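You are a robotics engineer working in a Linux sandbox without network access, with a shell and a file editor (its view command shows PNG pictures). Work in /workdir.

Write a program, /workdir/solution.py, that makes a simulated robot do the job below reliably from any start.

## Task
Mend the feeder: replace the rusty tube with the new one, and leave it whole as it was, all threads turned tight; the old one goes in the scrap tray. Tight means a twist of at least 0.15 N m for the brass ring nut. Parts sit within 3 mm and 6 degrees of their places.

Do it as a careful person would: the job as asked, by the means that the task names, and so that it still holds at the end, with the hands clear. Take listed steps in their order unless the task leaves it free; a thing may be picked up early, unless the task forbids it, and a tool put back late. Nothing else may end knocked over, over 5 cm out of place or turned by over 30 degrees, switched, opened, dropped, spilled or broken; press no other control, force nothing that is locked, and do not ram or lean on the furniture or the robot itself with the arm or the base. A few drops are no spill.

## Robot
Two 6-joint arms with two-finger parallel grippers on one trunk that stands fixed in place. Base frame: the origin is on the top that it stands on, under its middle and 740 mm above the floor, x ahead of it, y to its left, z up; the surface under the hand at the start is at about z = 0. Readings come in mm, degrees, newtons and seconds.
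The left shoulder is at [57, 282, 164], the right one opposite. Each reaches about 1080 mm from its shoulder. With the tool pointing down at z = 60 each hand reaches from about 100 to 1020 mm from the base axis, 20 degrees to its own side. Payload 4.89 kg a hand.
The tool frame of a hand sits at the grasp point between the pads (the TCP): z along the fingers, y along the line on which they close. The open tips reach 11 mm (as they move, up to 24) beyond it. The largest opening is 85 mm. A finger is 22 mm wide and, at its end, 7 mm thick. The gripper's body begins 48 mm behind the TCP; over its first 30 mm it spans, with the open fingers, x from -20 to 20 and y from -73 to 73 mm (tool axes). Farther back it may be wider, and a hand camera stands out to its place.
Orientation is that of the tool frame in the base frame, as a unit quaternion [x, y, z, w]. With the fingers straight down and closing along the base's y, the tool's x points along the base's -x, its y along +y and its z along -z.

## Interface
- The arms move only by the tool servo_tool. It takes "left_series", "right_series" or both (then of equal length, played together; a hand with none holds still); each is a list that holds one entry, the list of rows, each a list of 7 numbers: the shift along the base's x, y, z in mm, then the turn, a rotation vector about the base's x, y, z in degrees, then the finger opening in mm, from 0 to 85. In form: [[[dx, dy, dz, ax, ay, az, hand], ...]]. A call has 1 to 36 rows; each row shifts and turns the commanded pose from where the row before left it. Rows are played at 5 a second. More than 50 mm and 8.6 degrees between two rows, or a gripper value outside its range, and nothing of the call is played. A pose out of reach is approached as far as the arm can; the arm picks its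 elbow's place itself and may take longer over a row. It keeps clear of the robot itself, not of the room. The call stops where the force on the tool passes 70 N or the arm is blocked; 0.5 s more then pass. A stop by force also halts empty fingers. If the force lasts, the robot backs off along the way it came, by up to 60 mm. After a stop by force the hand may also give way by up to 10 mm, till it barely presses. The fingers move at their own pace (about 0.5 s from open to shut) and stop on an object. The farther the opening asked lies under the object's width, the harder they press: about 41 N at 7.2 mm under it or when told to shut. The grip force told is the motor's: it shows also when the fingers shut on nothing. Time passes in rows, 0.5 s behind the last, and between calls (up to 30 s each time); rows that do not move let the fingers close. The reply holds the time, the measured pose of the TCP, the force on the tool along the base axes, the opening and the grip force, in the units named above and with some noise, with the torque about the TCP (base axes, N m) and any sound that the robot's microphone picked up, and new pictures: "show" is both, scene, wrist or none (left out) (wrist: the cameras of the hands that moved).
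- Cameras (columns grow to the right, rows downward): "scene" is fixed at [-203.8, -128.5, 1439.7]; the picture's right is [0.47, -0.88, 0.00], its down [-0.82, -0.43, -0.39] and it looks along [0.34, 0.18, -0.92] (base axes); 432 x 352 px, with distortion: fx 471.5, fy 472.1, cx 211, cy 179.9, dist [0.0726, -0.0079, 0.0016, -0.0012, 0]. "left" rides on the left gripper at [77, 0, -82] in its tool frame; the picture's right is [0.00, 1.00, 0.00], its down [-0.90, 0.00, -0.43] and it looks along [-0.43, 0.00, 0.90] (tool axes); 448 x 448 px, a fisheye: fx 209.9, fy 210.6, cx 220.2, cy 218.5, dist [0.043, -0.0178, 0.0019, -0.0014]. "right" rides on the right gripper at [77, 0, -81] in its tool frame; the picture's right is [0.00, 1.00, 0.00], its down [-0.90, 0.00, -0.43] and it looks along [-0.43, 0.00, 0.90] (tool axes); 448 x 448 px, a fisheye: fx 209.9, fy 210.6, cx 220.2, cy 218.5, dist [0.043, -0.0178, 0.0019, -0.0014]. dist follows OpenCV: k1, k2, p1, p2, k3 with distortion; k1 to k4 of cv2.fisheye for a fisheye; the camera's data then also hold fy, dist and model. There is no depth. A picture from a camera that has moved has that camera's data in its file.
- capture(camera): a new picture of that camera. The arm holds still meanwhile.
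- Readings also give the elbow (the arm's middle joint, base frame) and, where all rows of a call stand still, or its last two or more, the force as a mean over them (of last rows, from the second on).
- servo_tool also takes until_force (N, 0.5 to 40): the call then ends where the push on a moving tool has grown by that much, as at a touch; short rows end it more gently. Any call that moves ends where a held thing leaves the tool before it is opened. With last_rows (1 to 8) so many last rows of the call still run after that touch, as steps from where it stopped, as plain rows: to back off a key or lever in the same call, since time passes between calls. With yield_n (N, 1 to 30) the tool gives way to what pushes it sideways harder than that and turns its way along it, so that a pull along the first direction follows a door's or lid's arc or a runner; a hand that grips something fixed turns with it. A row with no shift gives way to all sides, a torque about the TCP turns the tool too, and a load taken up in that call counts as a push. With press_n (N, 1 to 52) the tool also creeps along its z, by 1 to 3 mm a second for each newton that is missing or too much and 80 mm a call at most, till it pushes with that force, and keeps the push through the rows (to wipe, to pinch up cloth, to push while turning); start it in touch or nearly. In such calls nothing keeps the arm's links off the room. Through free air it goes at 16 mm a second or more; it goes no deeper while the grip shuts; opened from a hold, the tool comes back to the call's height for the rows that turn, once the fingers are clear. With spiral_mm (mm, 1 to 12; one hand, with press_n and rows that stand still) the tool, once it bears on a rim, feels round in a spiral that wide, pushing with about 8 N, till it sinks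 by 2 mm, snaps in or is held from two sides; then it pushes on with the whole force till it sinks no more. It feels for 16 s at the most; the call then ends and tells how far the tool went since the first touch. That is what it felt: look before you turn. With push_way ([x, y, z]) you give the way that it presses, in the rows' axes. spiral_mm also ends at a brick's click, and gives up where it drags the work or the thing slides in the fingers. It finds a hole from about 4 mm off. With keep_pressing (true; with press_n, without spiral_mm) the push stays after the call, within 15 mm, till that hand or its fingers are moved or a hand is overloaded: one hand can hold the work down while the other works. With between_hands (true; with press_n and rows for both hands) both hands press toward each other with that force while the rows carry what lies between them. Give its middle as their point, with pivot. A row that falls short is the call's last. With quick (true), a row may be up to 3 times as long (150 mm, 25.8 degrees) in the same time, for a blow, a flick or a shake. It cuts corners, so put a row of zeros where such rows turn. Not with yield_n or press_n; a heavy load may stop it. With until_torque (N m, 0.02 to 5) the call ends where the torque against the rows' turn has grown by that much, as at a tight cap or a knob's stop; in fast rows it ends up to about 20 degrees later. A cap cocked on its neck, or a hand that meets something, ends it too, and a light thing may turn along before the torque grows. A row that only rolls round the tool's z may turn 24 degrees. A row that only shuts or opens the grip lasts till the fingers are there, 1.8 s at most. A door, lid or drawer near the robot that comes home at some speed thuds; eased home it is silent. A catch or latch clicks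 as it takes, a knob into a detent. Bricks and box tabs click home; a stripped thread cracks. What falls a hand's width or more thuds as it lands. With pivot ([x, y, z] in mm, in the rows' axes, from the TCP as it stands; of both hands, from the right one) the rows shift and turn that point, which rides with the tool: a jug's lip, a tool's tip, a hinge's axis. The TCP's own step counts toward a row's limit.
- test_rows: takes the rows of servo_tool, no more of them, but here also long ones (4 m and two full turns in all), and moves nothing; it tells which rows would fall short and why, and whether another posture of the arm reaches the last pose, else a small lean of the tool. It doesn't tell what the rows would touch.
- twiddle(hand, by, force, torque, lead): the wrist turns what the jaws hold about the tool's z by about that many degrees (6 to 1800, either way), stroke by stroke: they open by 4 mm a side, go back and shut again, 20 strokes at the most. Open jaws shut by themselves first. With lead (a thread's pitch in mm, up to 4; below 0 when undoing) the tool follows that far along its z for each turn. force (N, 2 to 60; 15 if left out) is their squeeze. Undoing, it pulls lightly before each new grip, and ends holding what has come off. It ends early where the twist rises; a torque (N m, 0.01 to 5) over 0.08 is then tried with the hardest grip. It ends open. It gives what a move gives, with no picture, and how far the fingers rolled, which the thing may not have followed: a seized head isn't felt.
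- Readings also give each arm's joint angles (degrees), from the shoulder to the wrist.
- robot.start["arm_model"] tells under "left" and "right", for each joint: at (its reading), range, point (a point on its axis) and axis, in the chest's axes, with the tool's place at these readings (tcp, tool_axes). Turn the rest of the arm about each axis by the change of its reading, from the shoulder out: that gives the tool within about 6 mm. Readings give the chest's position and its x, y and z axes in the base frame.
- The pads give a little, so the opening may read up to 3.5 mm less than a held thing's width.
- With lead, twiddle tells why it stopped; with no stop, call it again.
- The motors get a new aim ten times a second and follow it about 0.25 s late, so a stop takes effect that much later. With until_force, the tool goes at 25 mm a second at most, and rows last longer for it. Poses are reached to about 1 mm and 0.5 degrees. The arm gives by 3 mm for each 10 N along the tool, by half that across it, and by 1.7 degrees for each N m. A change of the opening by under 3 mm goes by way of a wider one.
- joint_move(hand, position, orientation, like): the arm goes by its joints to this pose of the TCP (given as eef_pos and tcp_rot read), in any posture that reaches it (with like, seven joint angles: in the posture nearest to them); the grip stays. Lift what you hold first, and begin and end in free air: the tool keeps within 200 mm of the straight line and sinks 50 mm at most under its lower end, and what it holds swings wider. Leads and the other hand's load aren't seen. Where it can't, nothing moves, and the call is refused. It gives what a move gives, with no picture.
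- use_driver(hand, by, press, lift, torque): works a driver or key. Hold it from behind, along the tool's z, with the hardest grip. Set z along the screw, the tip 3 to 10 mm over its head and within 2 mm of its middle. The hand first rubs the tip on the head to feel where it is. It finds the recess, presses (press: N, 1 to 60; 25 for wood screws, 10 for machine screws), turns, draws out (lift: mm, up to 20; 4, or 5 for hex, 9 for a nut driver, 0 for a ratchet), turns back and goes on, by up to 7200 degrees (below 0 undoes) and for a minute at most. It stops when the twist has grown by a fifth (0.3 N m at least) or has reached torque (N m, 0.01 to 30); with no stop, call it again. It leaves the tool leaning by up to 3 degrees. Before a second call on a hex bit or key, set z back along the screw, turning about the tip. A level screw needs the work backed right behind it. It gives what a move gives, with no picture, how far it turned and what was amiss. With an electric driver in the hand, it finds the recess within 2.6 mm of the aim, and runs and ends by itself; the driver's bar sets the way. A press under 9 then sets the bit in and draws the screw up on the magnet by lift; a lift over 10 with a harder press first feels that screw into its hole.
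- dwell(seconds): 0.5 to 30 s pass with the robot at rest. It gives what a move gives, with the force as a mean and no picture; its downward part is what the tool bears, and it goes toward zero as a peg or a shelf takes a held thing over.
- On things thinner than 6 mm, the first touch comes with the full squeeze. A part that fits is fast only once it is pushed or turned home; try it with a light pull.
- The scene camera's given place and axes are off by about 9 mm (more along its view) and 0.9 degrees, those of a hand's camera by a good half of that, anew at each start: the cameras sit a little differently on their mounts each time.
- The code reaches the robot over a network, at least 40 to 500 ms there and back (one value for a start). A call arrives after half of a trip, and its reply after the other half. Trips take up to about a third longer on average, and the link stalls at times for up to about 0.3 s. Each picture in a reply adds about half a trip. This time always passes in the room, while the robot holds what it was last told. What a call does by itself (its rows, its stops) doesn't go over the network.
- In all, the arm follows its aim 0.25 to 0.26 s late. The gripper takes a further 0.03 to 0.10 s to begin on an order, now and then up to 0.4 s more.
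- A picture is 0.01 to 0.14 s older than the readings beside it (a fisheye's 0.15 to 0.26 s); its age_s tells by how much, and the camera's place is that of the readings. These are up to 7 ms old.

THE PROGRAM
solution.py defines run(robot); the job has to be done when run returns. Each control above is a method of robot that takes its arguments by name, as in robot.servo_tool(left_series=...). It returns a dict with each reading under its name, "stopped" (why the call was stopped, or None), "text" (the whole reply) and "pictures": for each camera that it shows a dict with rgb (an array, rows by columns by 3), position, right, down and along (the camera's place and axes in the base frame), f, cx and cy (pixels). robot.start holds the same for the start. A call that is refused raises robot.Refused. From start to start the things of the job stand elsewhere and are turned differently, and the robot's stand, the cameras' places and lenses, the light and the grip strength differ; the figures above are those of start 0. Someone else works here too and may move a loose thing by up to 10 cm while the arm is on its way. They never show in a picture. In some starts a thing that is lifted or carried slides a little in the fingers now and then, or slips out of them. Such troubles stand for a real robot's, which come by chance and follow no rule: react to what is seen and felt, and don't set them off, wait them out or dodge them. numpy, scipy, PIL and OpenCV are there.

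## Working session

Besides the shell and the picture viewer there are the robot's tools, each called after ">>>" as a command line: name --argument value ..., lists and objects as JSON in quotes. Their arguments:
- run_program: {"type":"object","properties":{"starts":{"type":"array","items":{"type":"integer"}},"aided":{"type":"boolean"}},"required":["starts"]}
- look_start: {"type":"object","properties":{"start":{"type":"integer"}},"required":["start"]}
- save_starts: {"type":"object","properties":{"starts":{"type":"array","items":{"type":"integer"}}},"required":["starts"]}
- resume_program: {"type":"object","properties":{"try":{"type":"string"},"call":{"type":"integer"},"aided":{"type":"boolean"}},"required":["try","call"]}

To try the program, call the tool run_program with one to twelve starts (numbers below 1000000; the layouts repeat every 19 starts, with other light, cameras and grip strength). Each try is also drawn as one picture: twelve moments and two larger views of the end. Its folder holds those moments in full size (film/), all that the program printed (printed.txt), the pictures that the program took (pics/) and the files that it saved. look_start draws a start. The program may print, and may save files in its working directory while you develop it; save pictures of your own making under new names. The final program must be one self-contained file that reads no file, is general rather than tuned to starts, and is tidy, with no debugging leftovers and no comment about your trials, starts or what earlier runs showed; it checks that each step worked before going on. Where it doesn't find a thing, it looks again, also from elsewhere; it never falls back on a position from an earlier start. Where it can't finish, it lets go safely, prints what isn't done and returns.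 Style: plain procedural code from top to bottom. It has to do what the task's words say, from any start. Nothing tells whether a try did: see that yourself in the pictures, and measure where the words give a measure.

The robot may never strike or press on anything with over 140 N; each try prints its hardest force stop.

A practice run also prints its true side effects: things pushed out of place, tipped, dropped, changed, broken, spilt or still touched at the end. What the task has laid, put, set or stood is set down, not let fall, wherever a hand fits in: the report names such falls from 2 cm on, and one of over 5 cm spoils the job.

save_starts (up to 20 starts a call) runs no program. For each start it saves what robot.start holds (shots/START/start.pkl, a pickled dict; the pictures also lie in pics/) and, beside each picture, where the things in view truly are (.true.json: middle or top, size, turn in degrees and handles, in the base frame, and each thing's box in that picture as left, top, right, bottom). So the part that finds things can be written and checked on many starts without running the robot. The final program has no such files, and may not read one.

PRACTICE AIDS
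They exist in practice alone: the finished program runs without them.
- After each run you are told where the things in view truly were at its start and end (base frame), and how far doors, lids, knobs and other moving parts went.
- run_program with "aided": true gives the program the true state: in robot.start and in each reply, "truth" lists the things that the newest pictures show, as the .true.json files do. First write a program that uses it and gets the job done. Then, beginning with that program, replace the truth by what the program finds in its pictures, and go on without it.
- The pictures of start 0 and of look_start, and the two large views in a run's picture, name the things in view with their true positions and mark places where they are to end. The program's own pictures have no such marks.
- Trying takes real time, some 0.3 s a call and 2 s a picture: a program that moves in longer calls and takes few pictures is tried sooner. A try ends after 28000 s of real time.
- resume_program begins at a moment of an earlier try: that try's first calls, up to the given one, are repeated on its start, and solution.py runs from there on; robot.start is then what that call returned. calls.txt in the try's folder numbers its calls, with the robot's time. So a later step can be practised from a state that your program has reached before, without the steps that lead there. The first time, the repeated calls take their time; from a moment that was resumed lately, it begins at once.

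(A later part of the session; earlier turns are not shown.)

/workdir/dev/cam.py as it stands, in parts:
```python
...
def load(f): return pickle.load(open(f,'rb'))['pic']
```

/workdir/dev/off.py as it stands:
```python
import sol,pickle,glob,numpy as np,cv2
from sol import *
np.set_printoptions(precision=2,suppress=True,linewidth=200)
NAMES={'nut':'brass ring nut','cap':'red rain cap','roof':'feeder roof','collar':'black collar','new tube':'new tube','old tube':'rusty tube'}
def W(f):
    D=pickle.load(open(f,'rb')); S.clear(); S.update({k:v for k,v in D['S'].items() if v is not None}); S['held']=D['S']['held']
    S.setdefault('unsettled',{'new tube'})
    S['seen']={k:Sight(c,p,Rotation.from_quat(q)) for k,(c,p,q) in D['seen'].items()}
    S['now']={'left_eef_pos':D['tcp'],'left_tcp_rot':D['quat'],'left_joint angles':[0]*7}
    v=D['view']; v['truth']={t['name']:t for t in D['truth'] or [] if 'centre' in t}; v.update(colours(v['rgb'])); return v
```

>>> run_program --starts '[100,101,102,103,104,105,106,107,108,109,110,111]' --aided true

```text
start 100: the program ran to its end; ended at 653 s after 492 calls; force stops 0; side effects: none; picture: runs/014_start100/film.png
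truly, at the start (base frame, mm): new tube middle [242.0, 335.0, 69.0], turned -49.0 degrees; feeder roof middle [225.0, 70.0, 155.0], turned -90.0 degrees; red rain cap middle [225.0, 70.0, 178.0], turned -90.0 degrees; brass ring nut middle [225.0, 70.0, 206.0], turned -90.0 degrees; rusty tube middle [225.0, 70.0, 81.0], turned -90.0 degrees; scrap tray top [225.0, -108.0, 16.0], turned -90.0 degrees; leaflet middle [592.0, 476.0, 145.0], turned -90.0 degrees; feeder foot middle [225.0, 70.0, 103.0], turned -90.0 degrees
truly, at the end (base frame, mm): new tube middle [225.0, 70.0, 81.0], turned -11.0 degrees; feeder roof middle [224.0, 70.0, 155.0], turned -91.0 degrees; red rain cap middle [224.0, 70.0, 178.0], turned -92.0 degrees; brass ring nut middle [225.0, 70.0, 206.0], turned -149.0 degrees; rusty tube middle [225.0, -109.0, 73.0], turned -90.0 degrees; scrap tray top [225.0, -108.0, 16.0], turned -90.0 degrees; feeder foot middle [225.0, 70.0, 103.0], turned -91.0 degrees; scrap tray middle [225.0, -108.0, 27.0], turned -90.0 degrees
The feeder is mended.
t 653.2

start 101: the program ran to its end; ended at 841 s after 506 calls; force stops 0; side effects: none; picture: runs/014_start101/film.png
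truly, at the start (base frame, mm): new tube middle [275.0, 209.0, 69.0], turned -144.0 degrees; feeder roof middle [225.0, 20.0, 155.0], turned -90.0 degrees; red rain cap middle [225.0, 20.0, 178.0], turned -90.0 degrees; brass ring nut middle [225.0, 20.0, 206.0], turned -90.0 degrees; rusty tube middle [225.0, 20.0, 81.0], turned -90.0 degrees; scrap tray top [225.0, -158.0, 16.0], turned -90.0 degrees; leaflet middle [592.0, 426.0, 145.0], turned -90.0 degrees; nut feeder job board middle [421.0, 200.0, 11.0], turned -90.0 degrees
truly, at the end (base frame, mm): feeder roof middle [225.0, 21.0, 155.0], turned -91.0 degrees; red rain cap middle [225.0, 20.0, 178.0], turned -91.0 degrees; brass ring nut middle [225.0, 20.0, 206.0], turned -156.0 degrees; rusty tube middle [227.0, -156.0, 73.0], turned -90.0 degrees; scrap tray top [225.0, -158.0, 16.0], turned -90.0 degrees; feeder foot middle [225.0, 20.0, 103.0], turned -91.0 degrees; scrap tray middle [225.0, -158.0, 27.0], turned -90.0 degrees
The feeder is mended.
t 840.9

start 102: the program ran to its end; ended at 712 s after 517 calls; force stops 0; side effects: none; picture: runs/014_start102/film.png
truly, at the start (base frame, mm): new tube middle [258.0, 159.0, 69.0], turned 137.0 degrees; feeder roof middle [225.0, 20.0, 155.0], turned -90.0 degrees; red rain cap middle [225.0, 20.0, 178.0], turned -90.0 degrees; brass ring nut middle [225.0, 20.0, 206.0], turned -90.0 degrees; rusty tube middle [225.0, 20.0, 81.0], turned -90.0 degrees; scrap tray top [225.0, -158.0, 16.0], turned -90.0 degrees; leaflet middle [592.0, 426.0, 145.0], turned -90.0 degrees; nut feeder job board middle [421.0, 200.0, 11.0], turned -90.0 degrees
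truly, at the end (base frame, mm): feeder roof middle [224.0, 20.0, 155.0], turned -90.0 degrees; red rain cap middle [224.0, 20.0, 178.0], turned -90.0 degrees; brass ring nut middle [225.0, 20.0, 206.0], turned 24.0 degrees; rusty tube middle [225.0, -157.0, 73.0], turned -90.0 degrees; scrap tray top [225.0, -158.0, 16.0], turned -90.0 degrees; feeder foot middle [225.0, 20.0, 103.0], turned -91.0 degrees; scrap tray middle [225.0, -158.0, 27.0], turned -90.0 degrees
The feeder is mended.
t 711.6

start 103: the program ran to its end; ended at 684 s after 530 calls; force stops 0; side effects: none; picture: runs/014_start103/film.png
truly, at the start (base frame, mm): new tube middle [185.0, 227.0, 69.0], turned -21.0 degrees; feeder roof middle [225.0, 70.0, 155.0], turned -90.0 degrees; red rain cap middle [225.0, 70.0, 178.0], turned -90.0 degrees; brass ring nut middle [225.0, 70.0, 206.0], turned -90.0 degrees; rusty tube middle [225.0, 70.0, 81.0], turned -90.0 degrees; scrap tray top [225.0, -108.0, 16.0], turned -90.0 degrees; leaflet middle [592.0, 476.0, 145.0], turned -90.0 degrees; nut feeder job board middle [421.0, 250.0, 11.0], turned -90.0 degrees
truly, at the end (base frame, mm): new tube middle [225.0, 71.0, 81.0], turned -21.0 degrees; feeder roof middle [225.0, 70.0, 155.0], turned -89.0 degrees; red rain cap middle [225.0, 70.0, 178.0], turned -89.0 degrees; brass ring nut middle [225.0, 70.0, 206.0], turned -155.0 degrees; rusty tube middle [226.0, -106.0, 73.0], turned -89.0 degrees; scrap tray top [225.0, -108.0, 16.0], turned -90.0 degrees; feeder foot middle [225.0, 70.0, 103.0], turned -91.0 degrees; scrap tray middle [225.0, -108.0, 27.0], turned -90.0 degrees
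The feeder is mended.
t 683.9

start 104: the program ran to its end; ended at 645 s after 479 calls; force stops 0; side effects: none; picture: runs/014_start104/film.png
truly, at the start (base frame, mm): new tube middle [231.0, 111.0, 69.0], turned 123.0 degrees; feeder roof middle [275.0, -130.0, 155.0], turned -90.0 degrees; red rain cap middle [275.0, -130.0, 178.0], turned -90.0 degrees; brass ring nut middle [275.0, -130.0, 206.0], turned -90.0 degrees; rusty tube middle [275.0, -130.0, 81.0], turned -90.0 degrees; scrap tray top [275.0, -308.0, 16.0], turned -90.0 degrees; nut feeder job board middle [471.0, 50.0, 11.0], turned -90.0 degrees
truly, at the end (base frame, mm): feeder roof middle [275.0, -130.0, 155.0], turned -90.0 degrees; red rain cap middle [275.0, -130.0, 178.0], turned -90.0 degrees; brass ring nut middle [275.0, -130.0, 206.0], turned -153.0 degrees; rusty tube middle [275.0, -308.0, 73.0], turned -89.0 degrees; scrap tray top [275.0, -308.0, 16.0], turned -90.0 degrees; feeder foot middle [275.0, -130.0, 103.0], turned -91.0 degrees; scrap tray middle [275.0, -308.0, 27.0], turned -90.0 degrees
The feeder is mended.
t 645.1

start 105: the program ran to its end; ended at 656 s after 480 calls; force stops 0; side effects: none; picture: runs/014_start105/film.png
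truly, at the start (base frame, mm): new tube middle [229.0, 226.0, 69.0], turned 142.0 degrees; feeder roof middle [225.0, 20.0, 155.0], turned -90.0 degrees; red rain cap middle [225.0, 20.0, 178.0], turned -90.0 degrees; brass ring nut middle [225.0, 20.0, 206.0], turned -90.0 degrees; rusty tube middle [225.0, 20.0, 81.0], turned -90.0 degrees; scrap tray top [225.0, -158.0, 16.0], turned -90.0 degrees; leaflet middle [592.0, 426.0, 145.0], turned -90.0 degrees; nut feeder job board middle [421.0, 200.0, 11.0], turned -90.0 degrees
truly, at the end (base frame, mm): new tube middle [225.0, 21.0, 81.0], turned 141.0 degrees; feeder roof middle [224.0, 20.0, 155.0], turned -90.0 degrees; red rain cap middle [224.0, 20.0, 178.0], turned -90.0 degrees; brass ring nut middle [225.0, 20.0, 206.0], turned 24.0 degrees; rusty tube middle [226.0, -157.0, 73.0], turned -89.0 degrees; scrap tray top [225.0, -158.0, 16.0], turned -90.0 degrees; feeder foot middle [225.0, 20.0, 103.0], turned -91.0 degrees; scrap tray middle [225.0, -158.0, 27.0], turned -90.0 degrees
The feeder is mended.
t 655.5

start 106: the program ran to its end; ended at 892 s after 630 calls; force stops 0; side effects: none; picture: runs/014_start106/film.png
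truly, at the start (base frame, mm): new tube middle [124.0, 84.0, 27.0], turned -93.0 degrees; feeder roof middle [275.0, -130.0, 155.0], turned -90.0 degrees; red rain cap middle [275.0, -130.0, 178.0], turned -90.0 degrees; brass ring nut middle [275.0, -130.0, 206.0], turned -90.0 degrees; rusty tube middle [275.0, -130.0, 81.0], turned -90.0 degrees; scrap tray top [275.0, -308.0, 16.0], turned -90.0 degrees; nut feeder job board middle [471.0, 50.0, 11.0], turned -90.0 degrees; feeder foot middle [275.0, -130.0, 103.0], turned -90.0 degrees
truly, at the end (base frame, mm): feeder roof middle [275.0, -130.0, 155.0], turned -90.0 degrees; red rain cap middle [275.0, -130.0, 178.0], turned -90.0 degrees; brass ring nut middle [275.0, -130.0, 206.0], turned 30.0 degrees; rusty tube middle [275.0, -307.0, 73.0], turned -90.0 degrees; scrap tray top [275.0, -308.0, 16.0], turned -90.0 degrees; feeder foot middle [275.0, -130.0, 103.0], turned -91.0 degrees; scrap tray middle [275.0, -308.0, 27.0], turned -90.0 degrees
!! 289.2 collar stopped in row 8 (left hand): the held thing left the tool;  ['heard: thud']
!! 437.3 new tube stopped in row 4 (left hand): the held thing left the tool;  []
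!! 485.4 new tube stopped in row 19 (left hand): the held thing left the tool; []
The feeder is mended.
t 891.7

start 107: the program ran to its end; ended at 781 s after 482 calls; force stops 0; side effects: none; picture: runs/014_start107/film.png
truly, at the start (base frame, mm): new tube middle [276.0, 255.0, 69.0], turned -141.0 degrees; feeder roof middle [225.0, 20.0, 155.0], turned -90.0 degrees; red rain cap middle [225.0, 20.0, 178.0], turned -90.0 degrees; brass ring nut middle [225.0, 20.0, 206.0], turned -90.0 degrees; rusty tube middle [225.0, 20.0, 81.0], turned -90.0 degrees; scrap tray top [225.0, -158.0, 16.0], turned -90.0 degrees; leaflet middle [592.0, 426.0, 145.0], turned -90.0 degrees
truly, at the end (base frame, mm): new tube middle [225.0, 21.0, 81.0], turned -142.0 degrees; feeder roof middle [225.0, 21.0, 155.0], turned -90.0 degrees; red rain cap middle [225.0, 21.0, 178.0], turned -90.0 degrees; brass ring nut middle [225.0, 20.0, 206.0], turned -150.0 degrees; rusty tube middle [225.0, -156.0, 73.0], turned -90.0 degrees; scrap tray top [225.0, -158.0, 16.0], turned -90.0 degrees; feeder foot middle [225.0, 20.0, 103.0], turned -90.0 degrees; scrap tray middle [225.0, -158.0, 27.0], turned -90.0 degrees
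The feeder is mended.
t 780.5

start 108: the program ran to its end; ended at 711 s after 498 calls; force stops 0; side effects: none; picture: runs/014_start108/film.png
truly, at the start (base frame, mm): new tube middle [262.0, 222.0, 69.0], turned 50.0 degrees; feeder roof middle [225.0, 20.0, 155.0], turned -90.0 degrees; red rain cap middle [225.0, 20.0, 178.0], turned -90.0 degrees; brass ring nut middle [225.0, 20.0, 206.0], turned -90.0 degrees; rusty tube middle [225.0, 20.0, 81.0], turned -90.0 degrees; scrap tray top [225.0, -158.0, 16.0], turned -90.0 degrees; leaflet middle [592.0, 426.0, 145.0], turned -90.0 degrees; nut feeder job board middle [421.0, 200.0, 11.0], turned -90.0 degrees
truly, at the end (base frame, mm): feeder roof middle [225.0, 20.0, 155.0], turned -90.0 degrees; red rain cap middle [225.0, 20.0, 178.0], turned -90.0 degrees; brass ring nut middle [225.0, 20.0, 206.0], turned 20.0 degrees; rusty tube middle [225.0, -155.0, 73.0], turned -90.0 degrees; scrap tray top [225.0, -158.0, 16.0], turned -90.0 degrees; feeder foot middle [225.0, 20.0, 103.0], turned -90.0 degrees; scrap tray middle [225.0, -158.0, 27.0], turned -90.0 degrees
The feeder is mended.
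t 710.9

start 109: the program ran to its end; ended at 742 s after 571 calls; force stops 0; side effects: none; picture: runs/014_start109/film.png
truly, at the start (base frame, mm): new tube middle [296.0, 137.0, 69.0], turned 76.0 degrees; feeder roof middle [225.0, 20.0, 155.0], turned -90.0 degrees; red rain cap middle [225.0, 20.0, 178.0], turned -90.0 degrees; brass ring nut middle [225.0, 20.0, 206.0], turned -90.0 degrees; rusty tube middle [225.0, 20.0, 81.0], turned -90.0 degrees; scrap tray top [225.0, -158.0, 16.0], turned -90.0 degrees; nut feeder job board middle [421.0, 200.0, 11.0], turned -90.0 degrees
truly, at the end (base frame, mm): new tube middle [224.0, 21.0, 81.0], turned 75.0 degrees; feeder roof middle [224.0, 20.0, 155.0], turned -90.0 degrees; red rain cap middle [224.0, 20.0, 178.0], turned -51.0 degrees; brass ring nut middle [225.0, 20.0, 206.0], turned -15.0 degrees; rusty tube middle [226.0, -157.0, 73.0], turned -90.0 degrees; scrap tray top [225.0, -158.0, 16.0], turned -90.0 degrees; feeder foot middle [225.0, 20.0, 103.0], turned -91.0 degrees; scrap tray middle [225.0, -158.0, 27.0], turned -90.0 degrees
!! 496.8 cap stopped in row 8 (left hand): the held thing left the tool;  ['heard: thud']
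The feeder is mended.
t 742.1

start 110: the program ran to its end; ended at 632 s after 490 calls; force stops 0; side effects: none; picture: runs/014_start110/film.png
truly, at the start (base frame, mm): new tube middle [160.0, 154.0, 69.0], turned 95.0 degrees; feeder roof middle [225.0, 20.0, 155.0], turned -90.0 degrees; red rain cap middle [225.0, 20.0, 178.0], turned -90.0 degrees; brass ring nut middle [225.0, 20.0, 206.0], turned -90.0 degrees; rusty tube middle [225.0, 20.0, 81.0], turned -90.0 degrees; scrap tray top [225.0, -158.0, 16.0], turned -90.0 degrees; leaflet middle [592.0, 426.0, 145.0], turned -90.0 degrees; nut feeder job board middle [421.0, 200.0, 11.0], turned -90.0 degrees
truly, at the end (base frame, mm): feeder roof middle [225.0, 20.0, 155.0], turned -91.0 degrees; red rain cap middle [225.0, 20.0, 178.0], turned -91.0 degrees; brass ring nut middle [225.0, 20.0, 206.0], turned 35.0 degrees; rusty tube middle [226.0, -156.0, 73.0], turned -90.0 degrees; scrap tray top [225.0, -158.0, 16.0], turned -90.0 degrees; feeder foot middle [225.0, 20.0, 103.0], turned -91.0 degrees; scrap tray middle [225.0, -158.0, 27.0], turned -90.0 degrees
The feeder is mended.
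t 632.2

start 111: the program ran to its end; ended at 803 s after 511 calls; force stops 0; side effects: none; picture: runs/014_start111/film.png
truly, at the start (base frame, mm): new tube middle [225.0, 244.0, 69.0], turned -17.0 degrees; feeder roof middle [225.0, 20.0, 155.0], turned -90.0 degrees; red rain cap middle [225.0, 20.0, 178.0], turned -90.0 degrees; brass ring nut middle [225.0, 20.0, 206.0], turned -90.0 degrees; rusty tube middle [225.0, 20.0, 81.0], turned -90.0 degrees; scrap tray top [225.0, -158.0, 16.0], turned -90.0 degrees; leaflet middle [592.0, 426.0, 145.0], turned -90.0 degrees; nut feeder job board middle [421.0, 200.0, 11.0], turned -90.0 degrees
truly, at the end (base frame, mm): feeder roof middle [225.0, 21.0, 155.0], turned -91.0 degrees; red rain cap middle [225.0, 20.0, 178.0], turned -87.0 degrees; brass ring nut middle [225.0, 20.0, 206.0], turned -159.0 degrees; rusty tube middle [224.0, -158.0, 73.0], turned -90.0 degrees; scrap tray top [225.0, -158.0, 16.0], turned -90.0 degrees; feeder foot middle [225.0, 20.0, 103.0], turned -91.0 degrees; scrap tray middle [225.0, -158.0, 27.0], turned -90.0 degrees
The feeder is mended.
t 802.5
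```

```bash
cd /workdir/dev; grep -v "  test\|rod tip\|heading_for" ../runs/014_start106/log.txt | awk '$1>370 && $1<620' | cut -c1-200; grep -h '!!' ../runs/014_start106/log.txt | cut -c1-330
```

```text
 373 c251 close_on (new tube 56 -0) -> True | p (122.4 85.1 34.6) y177 F (-0.6 -1 -0.4) T -0.01 g 55.8
 373 c251 grasp_tumbled (new tube <0.68 (66.1 87.5 28) h-3 u0.0> 177) -> True | p (122.4 85.1 34.6) y177 F (-0.6 -1 -0.4) T -0.01 g 55.8
 385 c258 lower (54.6 3 5) -> False | p (425.1 210.9 54.6) y90 F (-0.4 -0.1 -0.9) T -0.02 g 55.8
 387 c259 lower (31.6 2.5 2) -> True | p (425.6 210.5 46.7) y90 F (-0.6 0.4 0.2) T 0.02 g 55.8
 389 c261 put_down ((425.5 210.1) (90)) -> True | p (424.7 210.7 91.2) y90 F (-0.3 0.2 -0.1) T -0.02 g 80.7
 389 c261 stand_up (new tube <0.68 (66.1 87.5 28) h-3 u0.0>) -> None | p (424.7 210.7 91.2) y90 F (-0.3 0.2 -0.1) T -0.02 g 80.7
 392 c265 scan (view18 new tube (425.5 210.1 69) 130) -> <0.78 (423.4 152.3 40) h90 u0.0> | p (425 210.8 259.3) y90 F (0.8 -0.5 -0.6) T 0 g 80.7
 392 c265 find (new tube) -> <0.78 (423.4 152.3 40) h90 u0.0> | p (425 210.8 259.3) y90 F (0.8 -0.5 -0.6) T 0 g 80.7
 403 c271 close_on (new tube 56 12) -> True | p (423.3 240.3 45.9) y89 F (-0.4 -0.4 -0.3) T -0.02 g 55.8
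 403 c271 grasp_tumbled (new tube <0.78 (423.4 152.3 40) h90 u0.0> 90 35) -> True | p (423.3 240.3 45.9) y89 F (-0.4 -0.4 -0.3) T -0.02 g 55.8
 410 c274 lower (110 3 5) -> False | p (423.4 240.6 110.9) y90 F (-0.4 0.5 -0.7) T 0.01 g 55.8
 412 c275 lower (90 2.5 2) -> True | p (423.5 240.4 101.7) y90 F (-0.4 0.3 0.6) T -0.01 g 55.8
 418 c279 stand_up (new tube <0.78 (423.4 152.3 40) h90 u0.0>) -> None | p (422.4 182.4 260.2) y90 F (-0.6 -0.2 -0.5) T -0.03 g 80.5
 421 c284 scan (view19 new tube (423.4 240.4 69) 130) -> <0.62 (423.9 245 12) h0 u1.0> | p (423.5 240.2 260.6) y90 F (0.3 0.2 -0.2) T -0.02 g 80.5
 421 c284 find (new tube) -> <0.62 (423.9 245 12) h0 u1.0> | p (423.5 240.2 260.6) y90 F (0.3 0.2 -0.2) T -0.02 g 80.5
 426 c289   refine view20 new tube <0.50 (423.9 245 12) h0 u1.0> | p (423.6 245.4 182.2) y90 F (-0.5 -1.2 -0.3) T -0.04 g 80.5
 430 c292 lower (137 4 5) -> False | p (424.6 245.2 136.4) y90 F (0.9 -0.4 -0.9) T 0 g 80.5
 435 c297 close_on (new tube 56 12) -> True | p (424.5 245 136.6) y90 F (-0.4 0.4 0) T -0.01 g 55.6
 435 c297 pick_up (new tube) -> None | p (424.5 245 136.6) y90 F (-0.4 0.4 0) T -0.01 g 55.6
 435 c298   !! stopped in row 4 (left hand): the held thing left the tool; the commanded pose is now the measured one [] | p (424.5 245 136.6) y90 F (-0.4 0.4 0) T -0.01 g 55.6
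 439 c299 put_on (new tube) RAISED Slipped() | p (424.6 244.9 192.3) y90 F (-0.8 -0.1 0.2) T 0.06 g 79.9
 455 c314 on_feeder (new tube) -> None | p (275.9 -129.5 230.5) y115 F (-0.5 -0.1 -0.2) T -0.02 g 79.9
 462 c319 scan (view24 new tube (340 100) 360 None) -> <0.73 (428.2 245.7 12) h0 u1.0> | p (330.5 99.5 400) y90 F (0.3 0.1 0.1) T 0.01 g 79.9
 468 c324 scan (view25 new tube (428.2 245.7 69) 130) -> <0.60 (427.4 244.5 12) h0 u1.0> | p (427.5 244.9 260.1) y90 F (-0.3 -0.4 -0.4) T 0.02 g 79.9
 468 c324 find (new tube) -> <0.60 (427.4 244.5 12) h0 u1.0> | p (427.5 244.9 260.1) y90 F (-0.3 -0.4 -0.4) T 0.02 g 79.9
 472 c329   refine view26 new tube <0.50 (427.4 243.8 12) h0 u1.0> | p (427.3 244.8 182.2) y90 F (0 0.7 -0.1) T -0.02 g 79.9
 476 c332 lower (137 4 5) -> False | p (428.2 244 135.8) y90 F (-0.2 0.1 -0.3) T 0.01 g 79.9
 478 c334 close_on (new tube 56 12) -> True | p (427.4 243.6 135.8) y90 F (-0.2 0.3 -0.2) T 0.02 g 54.7
 478 c334 pick_up (new tube) -> None | p (427.4 243.6 135.8) y90 F (-0.2 0.3 -0.2) T 0.02 g 54.7
 481 c337   !! stopped in row 19 (left hand): the held thing left the tool; the commanded pose is now the measured one [] | p (435.1 244 191.9) y90 F (-1.3 0.3 0.4) T 0.05 g 54.7
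 487 c338 put_on (new tube) RAISED Slipped() | p (433.6 -124.6 191.4) y90 F (0.1 0.1 -0.1) T 0.01 g 80.2
 502 c353 on_feeder (new tube) -> None | p (275.3 -129.8 229.6) y115 F (0 -0.9 0.3) T -0.01 g 80.2
 508 c358 scan (view30 new tube (340 100) 360 None) -> <0.49 (433.5 -128.8 40) h90 u0.0> | p (330.4 99.5 401.2) y90 F (-0.3 -0.3 -0.2) T -0.01 g 80.2
 514 c363 scan (view31 new tube (433.5 -71.8 40) 130) -> <0.65 (435 -39.5 12) h0 u1.0> | p (433 -71.4 261.1) y90 F (0.2 0 1.3) T -0.01 g 80.2
 518 c368 scan (view32 new tube (435 -39.5 69) 130) -> <0.59 (435.3 -40 12) h0 u1.0> | p (435.5 -39.7 259.7) y90 F (-0.6 0.6 0.4) T 0 g 80.2
 518 c368 find (new tube) -> <0.59 (435.3 -40 12) h0 u1.0> | p (435.5 -39.7 259.7) y90 F (-0.6 0.6 0.4) T 0 g 80.2
 522 c373   refine view33 new tube <0.48 (435.2 -40 12) h0 u1.0> | p (434.9 -39.4 182.4) y90 F (0.2 0.1 -0.7) T 0 g 80.2
 526 c376 lower (137 4 5) -> False | p (434.9 -39.9 136.4) y90 F (0.1 0 -0.3) T -0.03 g 80.2
 527 c377 close_on (new tube 56 12) -> True | p (435.2 -40 137.2) y90 F (-0.8 -0.2 0.2) T -0.03 g 54.8
 527 c377 pick_up (new tube) -> None | p (435.2 -40 137.2) y90 F (-0.8 -0.2 0.2) T -0.03 g 54.8
 542 c385 lower (157.2 4 5) -> False | p (275.5 -129.9 157.9) y90 F (0.9 0.2 0.3) T -0.02 g 54.8
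 545 c386 lower (141.2 4 2) -> True | p (275.9 -130.1 149) y90 F (0.3 -0.7 0.2) T 0 g 54.8
 548 c390 on_feeder (new tube) -> <0.51 (274.5 -129.4 24) h0 u1.0> | p (274.6 -129.8 230.9) y90 F (-0.5 0.2 0) T 0.01 g 80.0
 548 c390 put_on (new tube) -> True | p (274.6 -129.8 230.9) y90 F (-0.5 0.2 0) T 0.01 g 80.0
 560 c403 on_feeder (collar) -> None | p (274.9 -129.7 230.3) y115 F (0.1 0.3 1.4) T 0 g 80.0
 567 c408 scan (view38 collar (340 100) 360 None) -> <0.78 (437.1 -128.3 41) h125 u0.0> | p (330.7 100.1 400.7) y90 F (-0.2 -0.7 -0.3) T -0.01 g 80.0
 572 c413 scan (view39 collar (432.3 -121.6 41) 130) -> <0.90 (434.5 -130.6 12) h0 u1.0> | p (432 -120.7 259.9) y90 F (0.2 -0.5 -0.5) T 0.02 g 80.0
 572 c413 find (collar) -> <0.90 (434.5 -130.6 12) h0 u1.0> | p (432 -120.7 259.9) y90 F (0.2 -0.5 -0.5) T 0.02 g 80.0
 577 c418   refine view40 collar <0.90 (434.2 -131.1 12) h0 u1.0> | p (434.2 -130.2 86.5) y90 F (0.5 0.5 0.3) T -0.01 g 80.0
 581 c421 lower (40.5 4 5) -> False | p (434.2 -131.2 39.4) y90 F (0.8 1.6 0.7) T -0.01 g 80.0
 583 c422 close_on (collar 58 12) -> True | p (434.2 -131.2 39.9) y90 F (-0.8 0.6 -1.5) T -0.02 g 57.9
 583 c422 pick_up (collar) -> None | p (434.2 -131.2 39.9) y90 F (-0.8 0.6 -1.5) T -0.02 g 57.9
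 590 c427   refine view41 hole <0.85 (275.5 -129.4 232.6) h90 u1.0> | p (275.6 -130.2 241.6) y90 F (0.4 -0.1 -0.1) T -0.02 g 57.9
 590 c427 offset_in_hand (collar) -> (0.9 -0.13 0) | p (275.6 -130.2 241.6) y90 F (0.4 -0.1 -0.1) T -0.02 g 57.9
 593 c429 lower (226.4 3 5) -> False | p (274.9 -130.5 226.9) y90 F (-0.5 0.4 -0.5) T 0 g 57.9
 595 c430 lower (214.4 3 2) -> False | p (275.1 -130.5 214.1) y90 F (-0.4 0.4 -0.4) T 0.01 g 57.9
 595 c430 feel_for_rod (collar 90) -> True | p (275.1 -130.5 214.1) y90 F (-0.4 0.4 -0.4) T 0.01 g 57.9
 598 c431 lower (166.9 4 5) -> False | p (274.8 -131.1 167.6) y90 F (0.5 -0.1 -1.2) T 0 g 57.9
 600 c432 lower (150.9 4 2) -> True | p (274.8 -130.7 159.1) y90 F (-0.5 -0.4 0.7) T 0.01 g 57.9
 603 c436 on_feeder (collar) -> <0.71 (274.8 -131 131) h0 u1.0> | p (275 -130.3 229.7) y90 F (0.6 -0.4 0.5) T -0.01 g 82.1
 603 c436 put_on (collar) -> True | p (275 -130.3 229.7) y90 F (0.6 -0.4 0.5) T -0.01 g 82.1
 610 c442 scan (view43 roof (645.3 -130.2 29.2) 130) -> <0.95 (644.9 -129.7 12) h0 u1.0> | p (645.1 -130.2 259.5) y90 F (-0.1 0.1 0) T -0.01 g 82.1
 610 c442 find (roof) -> <0.95 (644.9 -129.7 12) h0 u1.0> | p (645.1 -130.2 259.5) y90 F (-0.1 0.1 0) T -0.01 g 82.1
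 614 c447   refine view44 roof <0.95 (644.8 -129.9 12) h0 u1.0> | p (644.8 -129.2 106.5) y90 F (-0.2 0.7 -0.1) T -0.03 g 49.1
 618 c450 lower (62 4 5) -> False | p (644.8 -129.5 61.8) y90 F (0.2 -0.2 0.1) T -0.01 g 49.1
 286 c185   !! stopped in row 8 (left hand): the held thing left the tool; the commanded pose is now the measured one ['heard: thud'] | p (435.6 -128.9 237.8) y90 F (0.3 0.1 0.4) T 0.01 g 58.0
 435 c298   !! stopped in row 4 (left hand): the held thing left the tool; the commanded pose is now the measured one [] | p (424.5 245 136.6) y90 F (-0.4 0.4 0) T -0.01 g 55.6
 481 c337   !! stopped in row 19 (left hand): the held thing left the tool; the commanded pose is now the measured one [] | p (435.1 244 191.9) y90 F (-1.3 0.3 0.4) T 0.05 g 54.7
```

```bash
cd /workdir/runs; python - <<'E'
import glob,re
for f in sorted(glob.glob('01[34]_start*/log.txt')):
    out=[];name=None
    for l in open(f):
        m=re.search(r'close_on \((.*?) [\d.]+ ',l)
        if m: name=m.group(1)
        m=re.search(r'lower \(([-\d.]+) (2.5|4) 2\) -> (\w+) \| p \([-\d.]+ [-\d.]+ ([-\d.]+)\)',l)
        if m: out.append('%s%+.0f'%(name[:2],float(m.group(4))-float(m.group(1))-(15 if m.group(2)=='2.5' else 8)))
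        if 'RAISED Slipped' in l and ('take_off' in l or 'put_on' in l or 'scrap' in l or 'screw_on' in l): out.append('SLIP:'+name[:2])
        if 'DROP' in l: out.append('D')
    print(f[:12],' '.join(out))
E
```

```text
013_start0/l D SLIP:nu ca+1 ro+0 co-0 D SLIP:ol
013_start1/l nu+0 D SLIP:ca ro+0 co-0 ol-0 D SLIP:ne
013_start10/ D SLIP:nu ca-0 ro+0 D SLIP:co ol+0 D SLIP:ne
013_start11/ nu+2 ca-0 ro+0 co+0 ol+0 SLIP:ne SLIP:ne ne+0 ne-3 ne+0 co-0 ro+0 ca-0
013_start12/ nu+3 D SLIP:ca D SLIP:ro co-0 D SLIP:ol
013_start13/ D SLIP:nu ca+0 ro+0 co+0 ol-0 ne+0 D SLIP:co co+0 co-5 co+0 co-0 co-0 co+0 co+1 co+0 ro+0 D SLIP:ca ca+0 nu-0 nu+0 nu-0
013_start14/ nu-0 ca-0 ro+0 co+0 D SLIP:ol ol+1 D SLIP:ne ne+0 co+0 ro+0 ca+0 D SLIP:nu
013_start15/ nu+1 ca+0 D SLIP:ro D SLIP:co ol+0 ne+0 co-1
013_start2/l nu+1 ca+0 ro+0 co-0 ol+0 ne+0 co-0 ro-0 ca+0
013_start3/l nu+1 ca+0 ro+0 D SLIP:co co-0 D SLIP:ol ol-0 ne-0 co+0 D SLIP:ro ro+0 ca-0
013_start5/l SLIP:nu ca+0 ro+0 co+0 ol+3 ne-0 co-0 ro+4 ro+11 ro-4 ca+0 nu-1 nu+0
013_start9/l nu+1 ca+0 ro+0 co+0 ol+0 ne+0 co+0 ro+0 ca+0
014_start100 nu+1 ca-0 ro-0 co-0 ol+0 ne+0 co+0 ro+0 ca-0
014_start101 nu-1 ca+0 ro-0 co-0 ol-0 ne+0 co+0 ro+0 ca+0
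014_start102 nu-1 ca+0 ro+0 co+0 ol+0 ne+0 co+0 ro-0 ca+0
014_start103 nu+1 ca-0 ro+0 co+0 ol+0 ne+0 co-0 ro+0 ca-0 SLIP:nu
014_start104 nu-0 ca+0 ro+0 co+0 ol-0 ne+0 co+0 ro+0 ca+0
014_start105 nu-1 ca-0 ro-0 co+0 ol+0 ne+0 co-0 ro+0 ca-1
014_start106 nu-0 ca+0 ro+0 SLIP:co ol+6 ne+0 ne-3 SLIP:ne SLIP:ne ne-0 co+0 ro-0 ca+0
014_start107 nu-2 ca-0 ro-0 co+0 ol+0 ne+0 co-0 ro-0 ca+0
014_start108 nu-1 ca+0 ro+0 co+0 ol+0 ne+0 co+0 ro+0 ca-0
014_start109 nu+1 ca+0 ro-0 co-0 ol+7 ne+0 co-0 ro+3 SLIP:ca ca-2
014_start110 nu-1 ca-0 ro-0 co+0 ol-0 ne-0 co+0 ro+0 ca+0
014_start111 nu-1 ca+0 ro-0 co-0 ol+0 ne+0 co+0 ro+0 ca+0
```

```bash
cd /workdir/dev; grep -v "  test\|rod tip\|heading_for" ../runs/013_start5/log.txt | awk '$1>440 && $1<560' | cut -c1-170 | sed 's/ F (.*g / g/' | grep -v "scan\|find" | head -n 40; echo; grep -v "  test\|rod tip\|heading_for" ../runs/014_start103/log.txt | grep -B16 -A8 "RAISED" | cut -c1-170; grep -h -B1 "put_on (.*-> True" ../runs/014*/log.txt | grep on_feeder | wc -l
```

```text
 445 c336   refine view26 hole <1.02 (225.3 73.6 247.5) h90 u1.0> | p (225.4 70.2 264.1) y90 g24.8
 445 c336 offset_in_hand (roof) -> (3.3 -0 0.01) | p (225.4 70.2 264.1) y90 g24.8
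 448 c338 lower (235 3 5) -> False | p (224.1 67.7 234.5) y90 g24.8
 451 c340 lower (223 3 2) -> False | p (225.4 67.6 222.7) y90 g24.8
 451 c340 feel_for_rod (roof 90) -> True | p (225.4 67.6 222.7) y90 g24.8
 453 c341 lower (196.5 4 5) -> False | p (226 67.6 196.5) y90 g24.8
 454 c342 lower (180.5 4 2) -> True | p (225.2 68.2 192.7) y90 g24.8
 466 c351 lower (70.5 3 5) -> True | p (475.5 121.1 74.8) y90 g24.8
 468 c352 lower (47.5 2.5 2) -> True | p (475.5 121.1 73.3) y90 g24.8
 470 c354 put_down ((475.3 120.6)) -> True | p (477.7 121.4 107.3) y90 g49.4
 485 c369 on_feeder (roof) -> None | p (225.2 71.7 230) y115 g49.4
 485 c369 put_on (roof) -> False | p (225.2 71.7 230) y115 g49.4
 495 c380   refine view31 roof <0.67 (474.2 119 12) h0 u1.0> | p (475.2 120.2 105.2) y90 g49.4
 498 c383 lower (62 4 5) -> False | p (472.5 117.5 63.5) y90 g49.4
 505 c390 close_on (roof 25 12) -> True | p (474.4 119 66.2) y90 g24.8
 505 c390 pick_up (roof) -> None | p (474.4 119 66.2) y90 g24.8
 516 c398   refine view32 hole <1.17 (224.7 67 247) h90 u1.0> | p (224.9 69.3 267) y90 g24.8
 516 c398 offset_in_hand (roof) -> (-2.42 -0.16 -0) | p (224.9 69.3 267) y90 g24.8
 519 c400 lower (238.7 3 5) -> False | p (226.9 71.4 240.4) y90 g24.8
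 526 c407 lower (226.7 3 2) -> False | p (223.9 71.7 228.2) y90 g24.8
 526 c407 feel_for_rod (roof 90) -> True | p (223.9 71.7 228.2) y90 g24.8
 528 c408 lower (200.2 4 5) -> False | p (225.1 70.3 199.6) y90 g24.8
 530 c409 lower (184.2 4 2) -> True | p (224.3 70.3 188.6) y90 g24.8
 533 c413 on_feeder (roof) -> <0.84 (224.2 69.6 138) h0 u1.0> | p (223.4 69.9 229.8) y90 g49.1
 533 c413 put_on (roof) -> True | p (223.4 69.9 229.8) y90 g49.1
 543 c424   refine view35 cap <0.78 (474.8 -26 12) h0 u1.0> | p (475.1 -22.5 82.7) y90 g51.3
 547 c427 lower (37 4 5) -> False | p (475.5 -28.2 36.9) y90 g51.3
 554 c434 close_on (cap 26.5 12) -> True | p (475.4 -26.2 37) y90 g26.7
 554 c434 pick_up (cap) -> None | p (475.4 -26.2 37) y90 g26.7

 436 c349 pick_up (cap) -> None | p (473.5 39.8 36.9) y90 F (-1.1 -0.2 0.3) T 0.02 g 26.6
 446 c357   refine view27 hole <1.44 (225.4 68.9 225) h90 u1.0> | p (225.4 69.3 238.9) y90 F (-0.1 0.4 -0.9) T -0.01 g 26.6
 446 c357 offset_in_hand (cap) -> (-0.19 -0.07 -0) | p (225.4 69.3 238.9) y90 F (-0.1 0.4 -0.9) T -0.01 g 26.6
 448 c359 lower (223.4 3 5) -> False | p (224.3 70.8 223.3) y90 F (0.1 -0.1 -0.6) T -0.01 g 26.6
 451 c361 lower (211.4 3 2) -> False | p (224.8 70.8 211.4) y90 F (0.5 -2.2 -0.5) T -0.02 g 26.6
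 451 c361 feel_for_rod (cap 90) -> True | p (224.8 70.8 211.4) y90 F (0.5 -2.2 -0.5) T -0.02 g 26.6
 452 c362 lower (204.9 4 5) -> False | p (225.2 70.5 204.7) y90 F (-0.3 -1.4 0.7) T -0.04 g 26.6
 453 c363 lower (188.9 4 2) -> True | p (225.4 70.2 196.8) y90 F (0.1 -0.3 0.2) T -0.04 g 26.6
 456 c367 on_feeder (cap) -> <0.69 (225.2 71 172) h0 u1.0> | p (225.3 70.6 230.4) y90 F (-1.2 0.3 -0.4) T -0.02 g 50.8
 456 c367 put_on (cap) -> True | p (225.3 70.6 230.4) y90 F (-1.2 0.3 -0.4) T -0.02 g 50.8
 460 c373 scan (view29 nut (475 -25.1 35.8) 130) -> <0.54 (475.4 -23.8 12) h90 u1.0> | p (474.6 -24.5 259.2) y90 F (0.4 -0.1 -0.5) T 0.03 g 50.8
 460 c373 find (nut) -> <0.54 (475.4 -23.8 12) h90 u1.0> | p (474.6 -24.5 259.2) y90 F (0.4 -0.1 -0.5) T 0.03 g 50.8
 464 c378   refine view30 nut <0.78 (475.2 -23.4 12) h90 u1.0> | p (477.2 -22.1 95.4) y90 F (-0.4 -0.9 -0.9) T -0.02 g 46.2
 467 c381 lower (52 4 5) -> False | p (475 -24.8 53.1) y90 F (0 -0.4 0.9) T 0.01 g 45.3
 469 c383 close_on (nut 6 12) -> True | p (474.9 -23 53.4) y90 F (-0.6 0.5 0.7) T 0.01 g 6.0
 469 c383 pick_up (nut) -> None | p (474.9 -23 53.4) y90 F (-0.6 0.5 0.7) T 0.01 g 6.0
 471 c385 feel_for_rod (nut 270) RAISED Slipped() | p (474.4 -24 109.5) y90 F (0.4 0.1 0.6) T 0.01 g 46.3
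 471 c385 screw_on (nut) RAISED Slipped() | p (474.4 -24 109.5) y90 F (0.4 0.1 0.6) T 0.01 g 46.3
 484 c398 on_feeder (nut) -> None | p (225.2 70.5 260.1) y115 F (-0.1 -0.1 0.2) T 0 g 46.3
 489 c403 scan (view34 nut (340 100) 360 None) -> <0.60 (474.7 -16.4 12) h92 u1.0> | p (330.2 99 399.9) y90 F (0.2 0.4 0.1) T 0.02 g 46.3
 495 c408 scan (view35 nut (474.7 -16.4 35.8) 130) -> <0.62 (475.6 -15.5 12) h82 u1.0> | p (474.7 -16.3 261.6) y90 F (0.3 -0.2 -1) T 0.02 g 46.3
 495 c408 find (nut) -> <0.62 (475.6 -15.5 12) h82 u1.0> | p (474.7 -16.3 261.6) y90 F (0.3 -0.2 -1) T 0.02 g 46.3
 499 c413   refine view36 nut <0.75 (475.5 -15 12) h84 u1.0> | p (474 -18.1 95.9) y82 F (-0.4 -0.8 -0.4) T 0.01 g 46.3
 502 c416 lower (52 4 5) -> False | p (475.1 -13.6 52) y82 F (-0.5 -0.3 0.2) T -0.02 g 46.3
 505 c419 close_on (nut 6 12) -> True | p (475.6 -14.7 52.1) y82 F (-0.6 1.1 -0.2) T -0.01 g 6.1
 505 c419 pick_up (nut) -> None | p (475.6 -14.7 52.1) y82 F (-0.6 1.1 -0.2) T -0.01 g 6.1
48
```

```bash
cd /workdir/dev; python - <<'E'
from off import *
import glob
for d in sorted(glob.glob('../runs/01[34]_start*')):
    last={}
    for f in sorted(glob.glob(d+'/v*.pkl')):
        D=pickle.load(open(f,'rb'))
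        for t in D['truth'] or []:
            if t['name'] in NAMES.values() and 'tilt' in t and t['tilt']>12 and abs(last.get(t['name'],0)-t['tilt'])>20:
                print(d[8:],f[-8:-4],t['name'],t['centre'],t['tilt'],'axis',D['S']['axis'] if D['S']['axis'] is None else D['S']['axis'].round())
            if 'tilt' in t: last[t['name']]=t['tilt']
E
```

```text
013_start0 v007 brass ring nut [547.0, 131.0, 19.0] 101 axis [225.  20.]
013_start0 v016 rusty tube [215.0, -1265.0, 28.0] 90 axis [225.  21.]
013_start1 v019 new tube [463.0, -36.0, 40.0] 90 axis [225.  20.]
013_start10 v013 black collar [304.0, 19.0, 34.0] 152 axis [225.  21.]
013_start11 v001 new tube [124.0, 84.0, 27.0] 90 axis None
013_start11 v028 new tube [416.0, 248.0, 69.0] 180 axis [ 275. -130.]
013_start12 v012 feeder roof [407.0, 21.0, 29.0] 180 axis [226.  20.]
013_start12 v019 feeder roof [405.0, 20.0, 33.0] 146 axis [226.  20.]
013_start13 v007 brass ring nut [452.0, -84.0, 19.0] 101 axis [225.  20.]
013_start13 v022 black collar [378.0, 8.0, 22.0] 180 axis [225.  20.]
013_start13 v028 black collar [376.0, 383.0, 41.0] 90 axis [224.  20.]
013_start14 v013 rusty tube [395.0, 21.0, 40.0] 90 axis [225.  20.]
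013_start14 v044 brass ring nut [319.0, 28.0, 19.0] 101 axis [224.  21.]
013_start15 v009 feeder roof [404.0, 18.0, 29.0] 180 axis [224.  21.]
013_start3 v014 rusty tube [391.0, 21.0, 40.0] 90 axis [225.  21.]
013_start5 v007 brass ring nut [417.0, 96.0, 19.0] 101 axis [225.  70.]
014_start106 v001 new tube [124.0, 84.0, 27.0] 90 axis None
```

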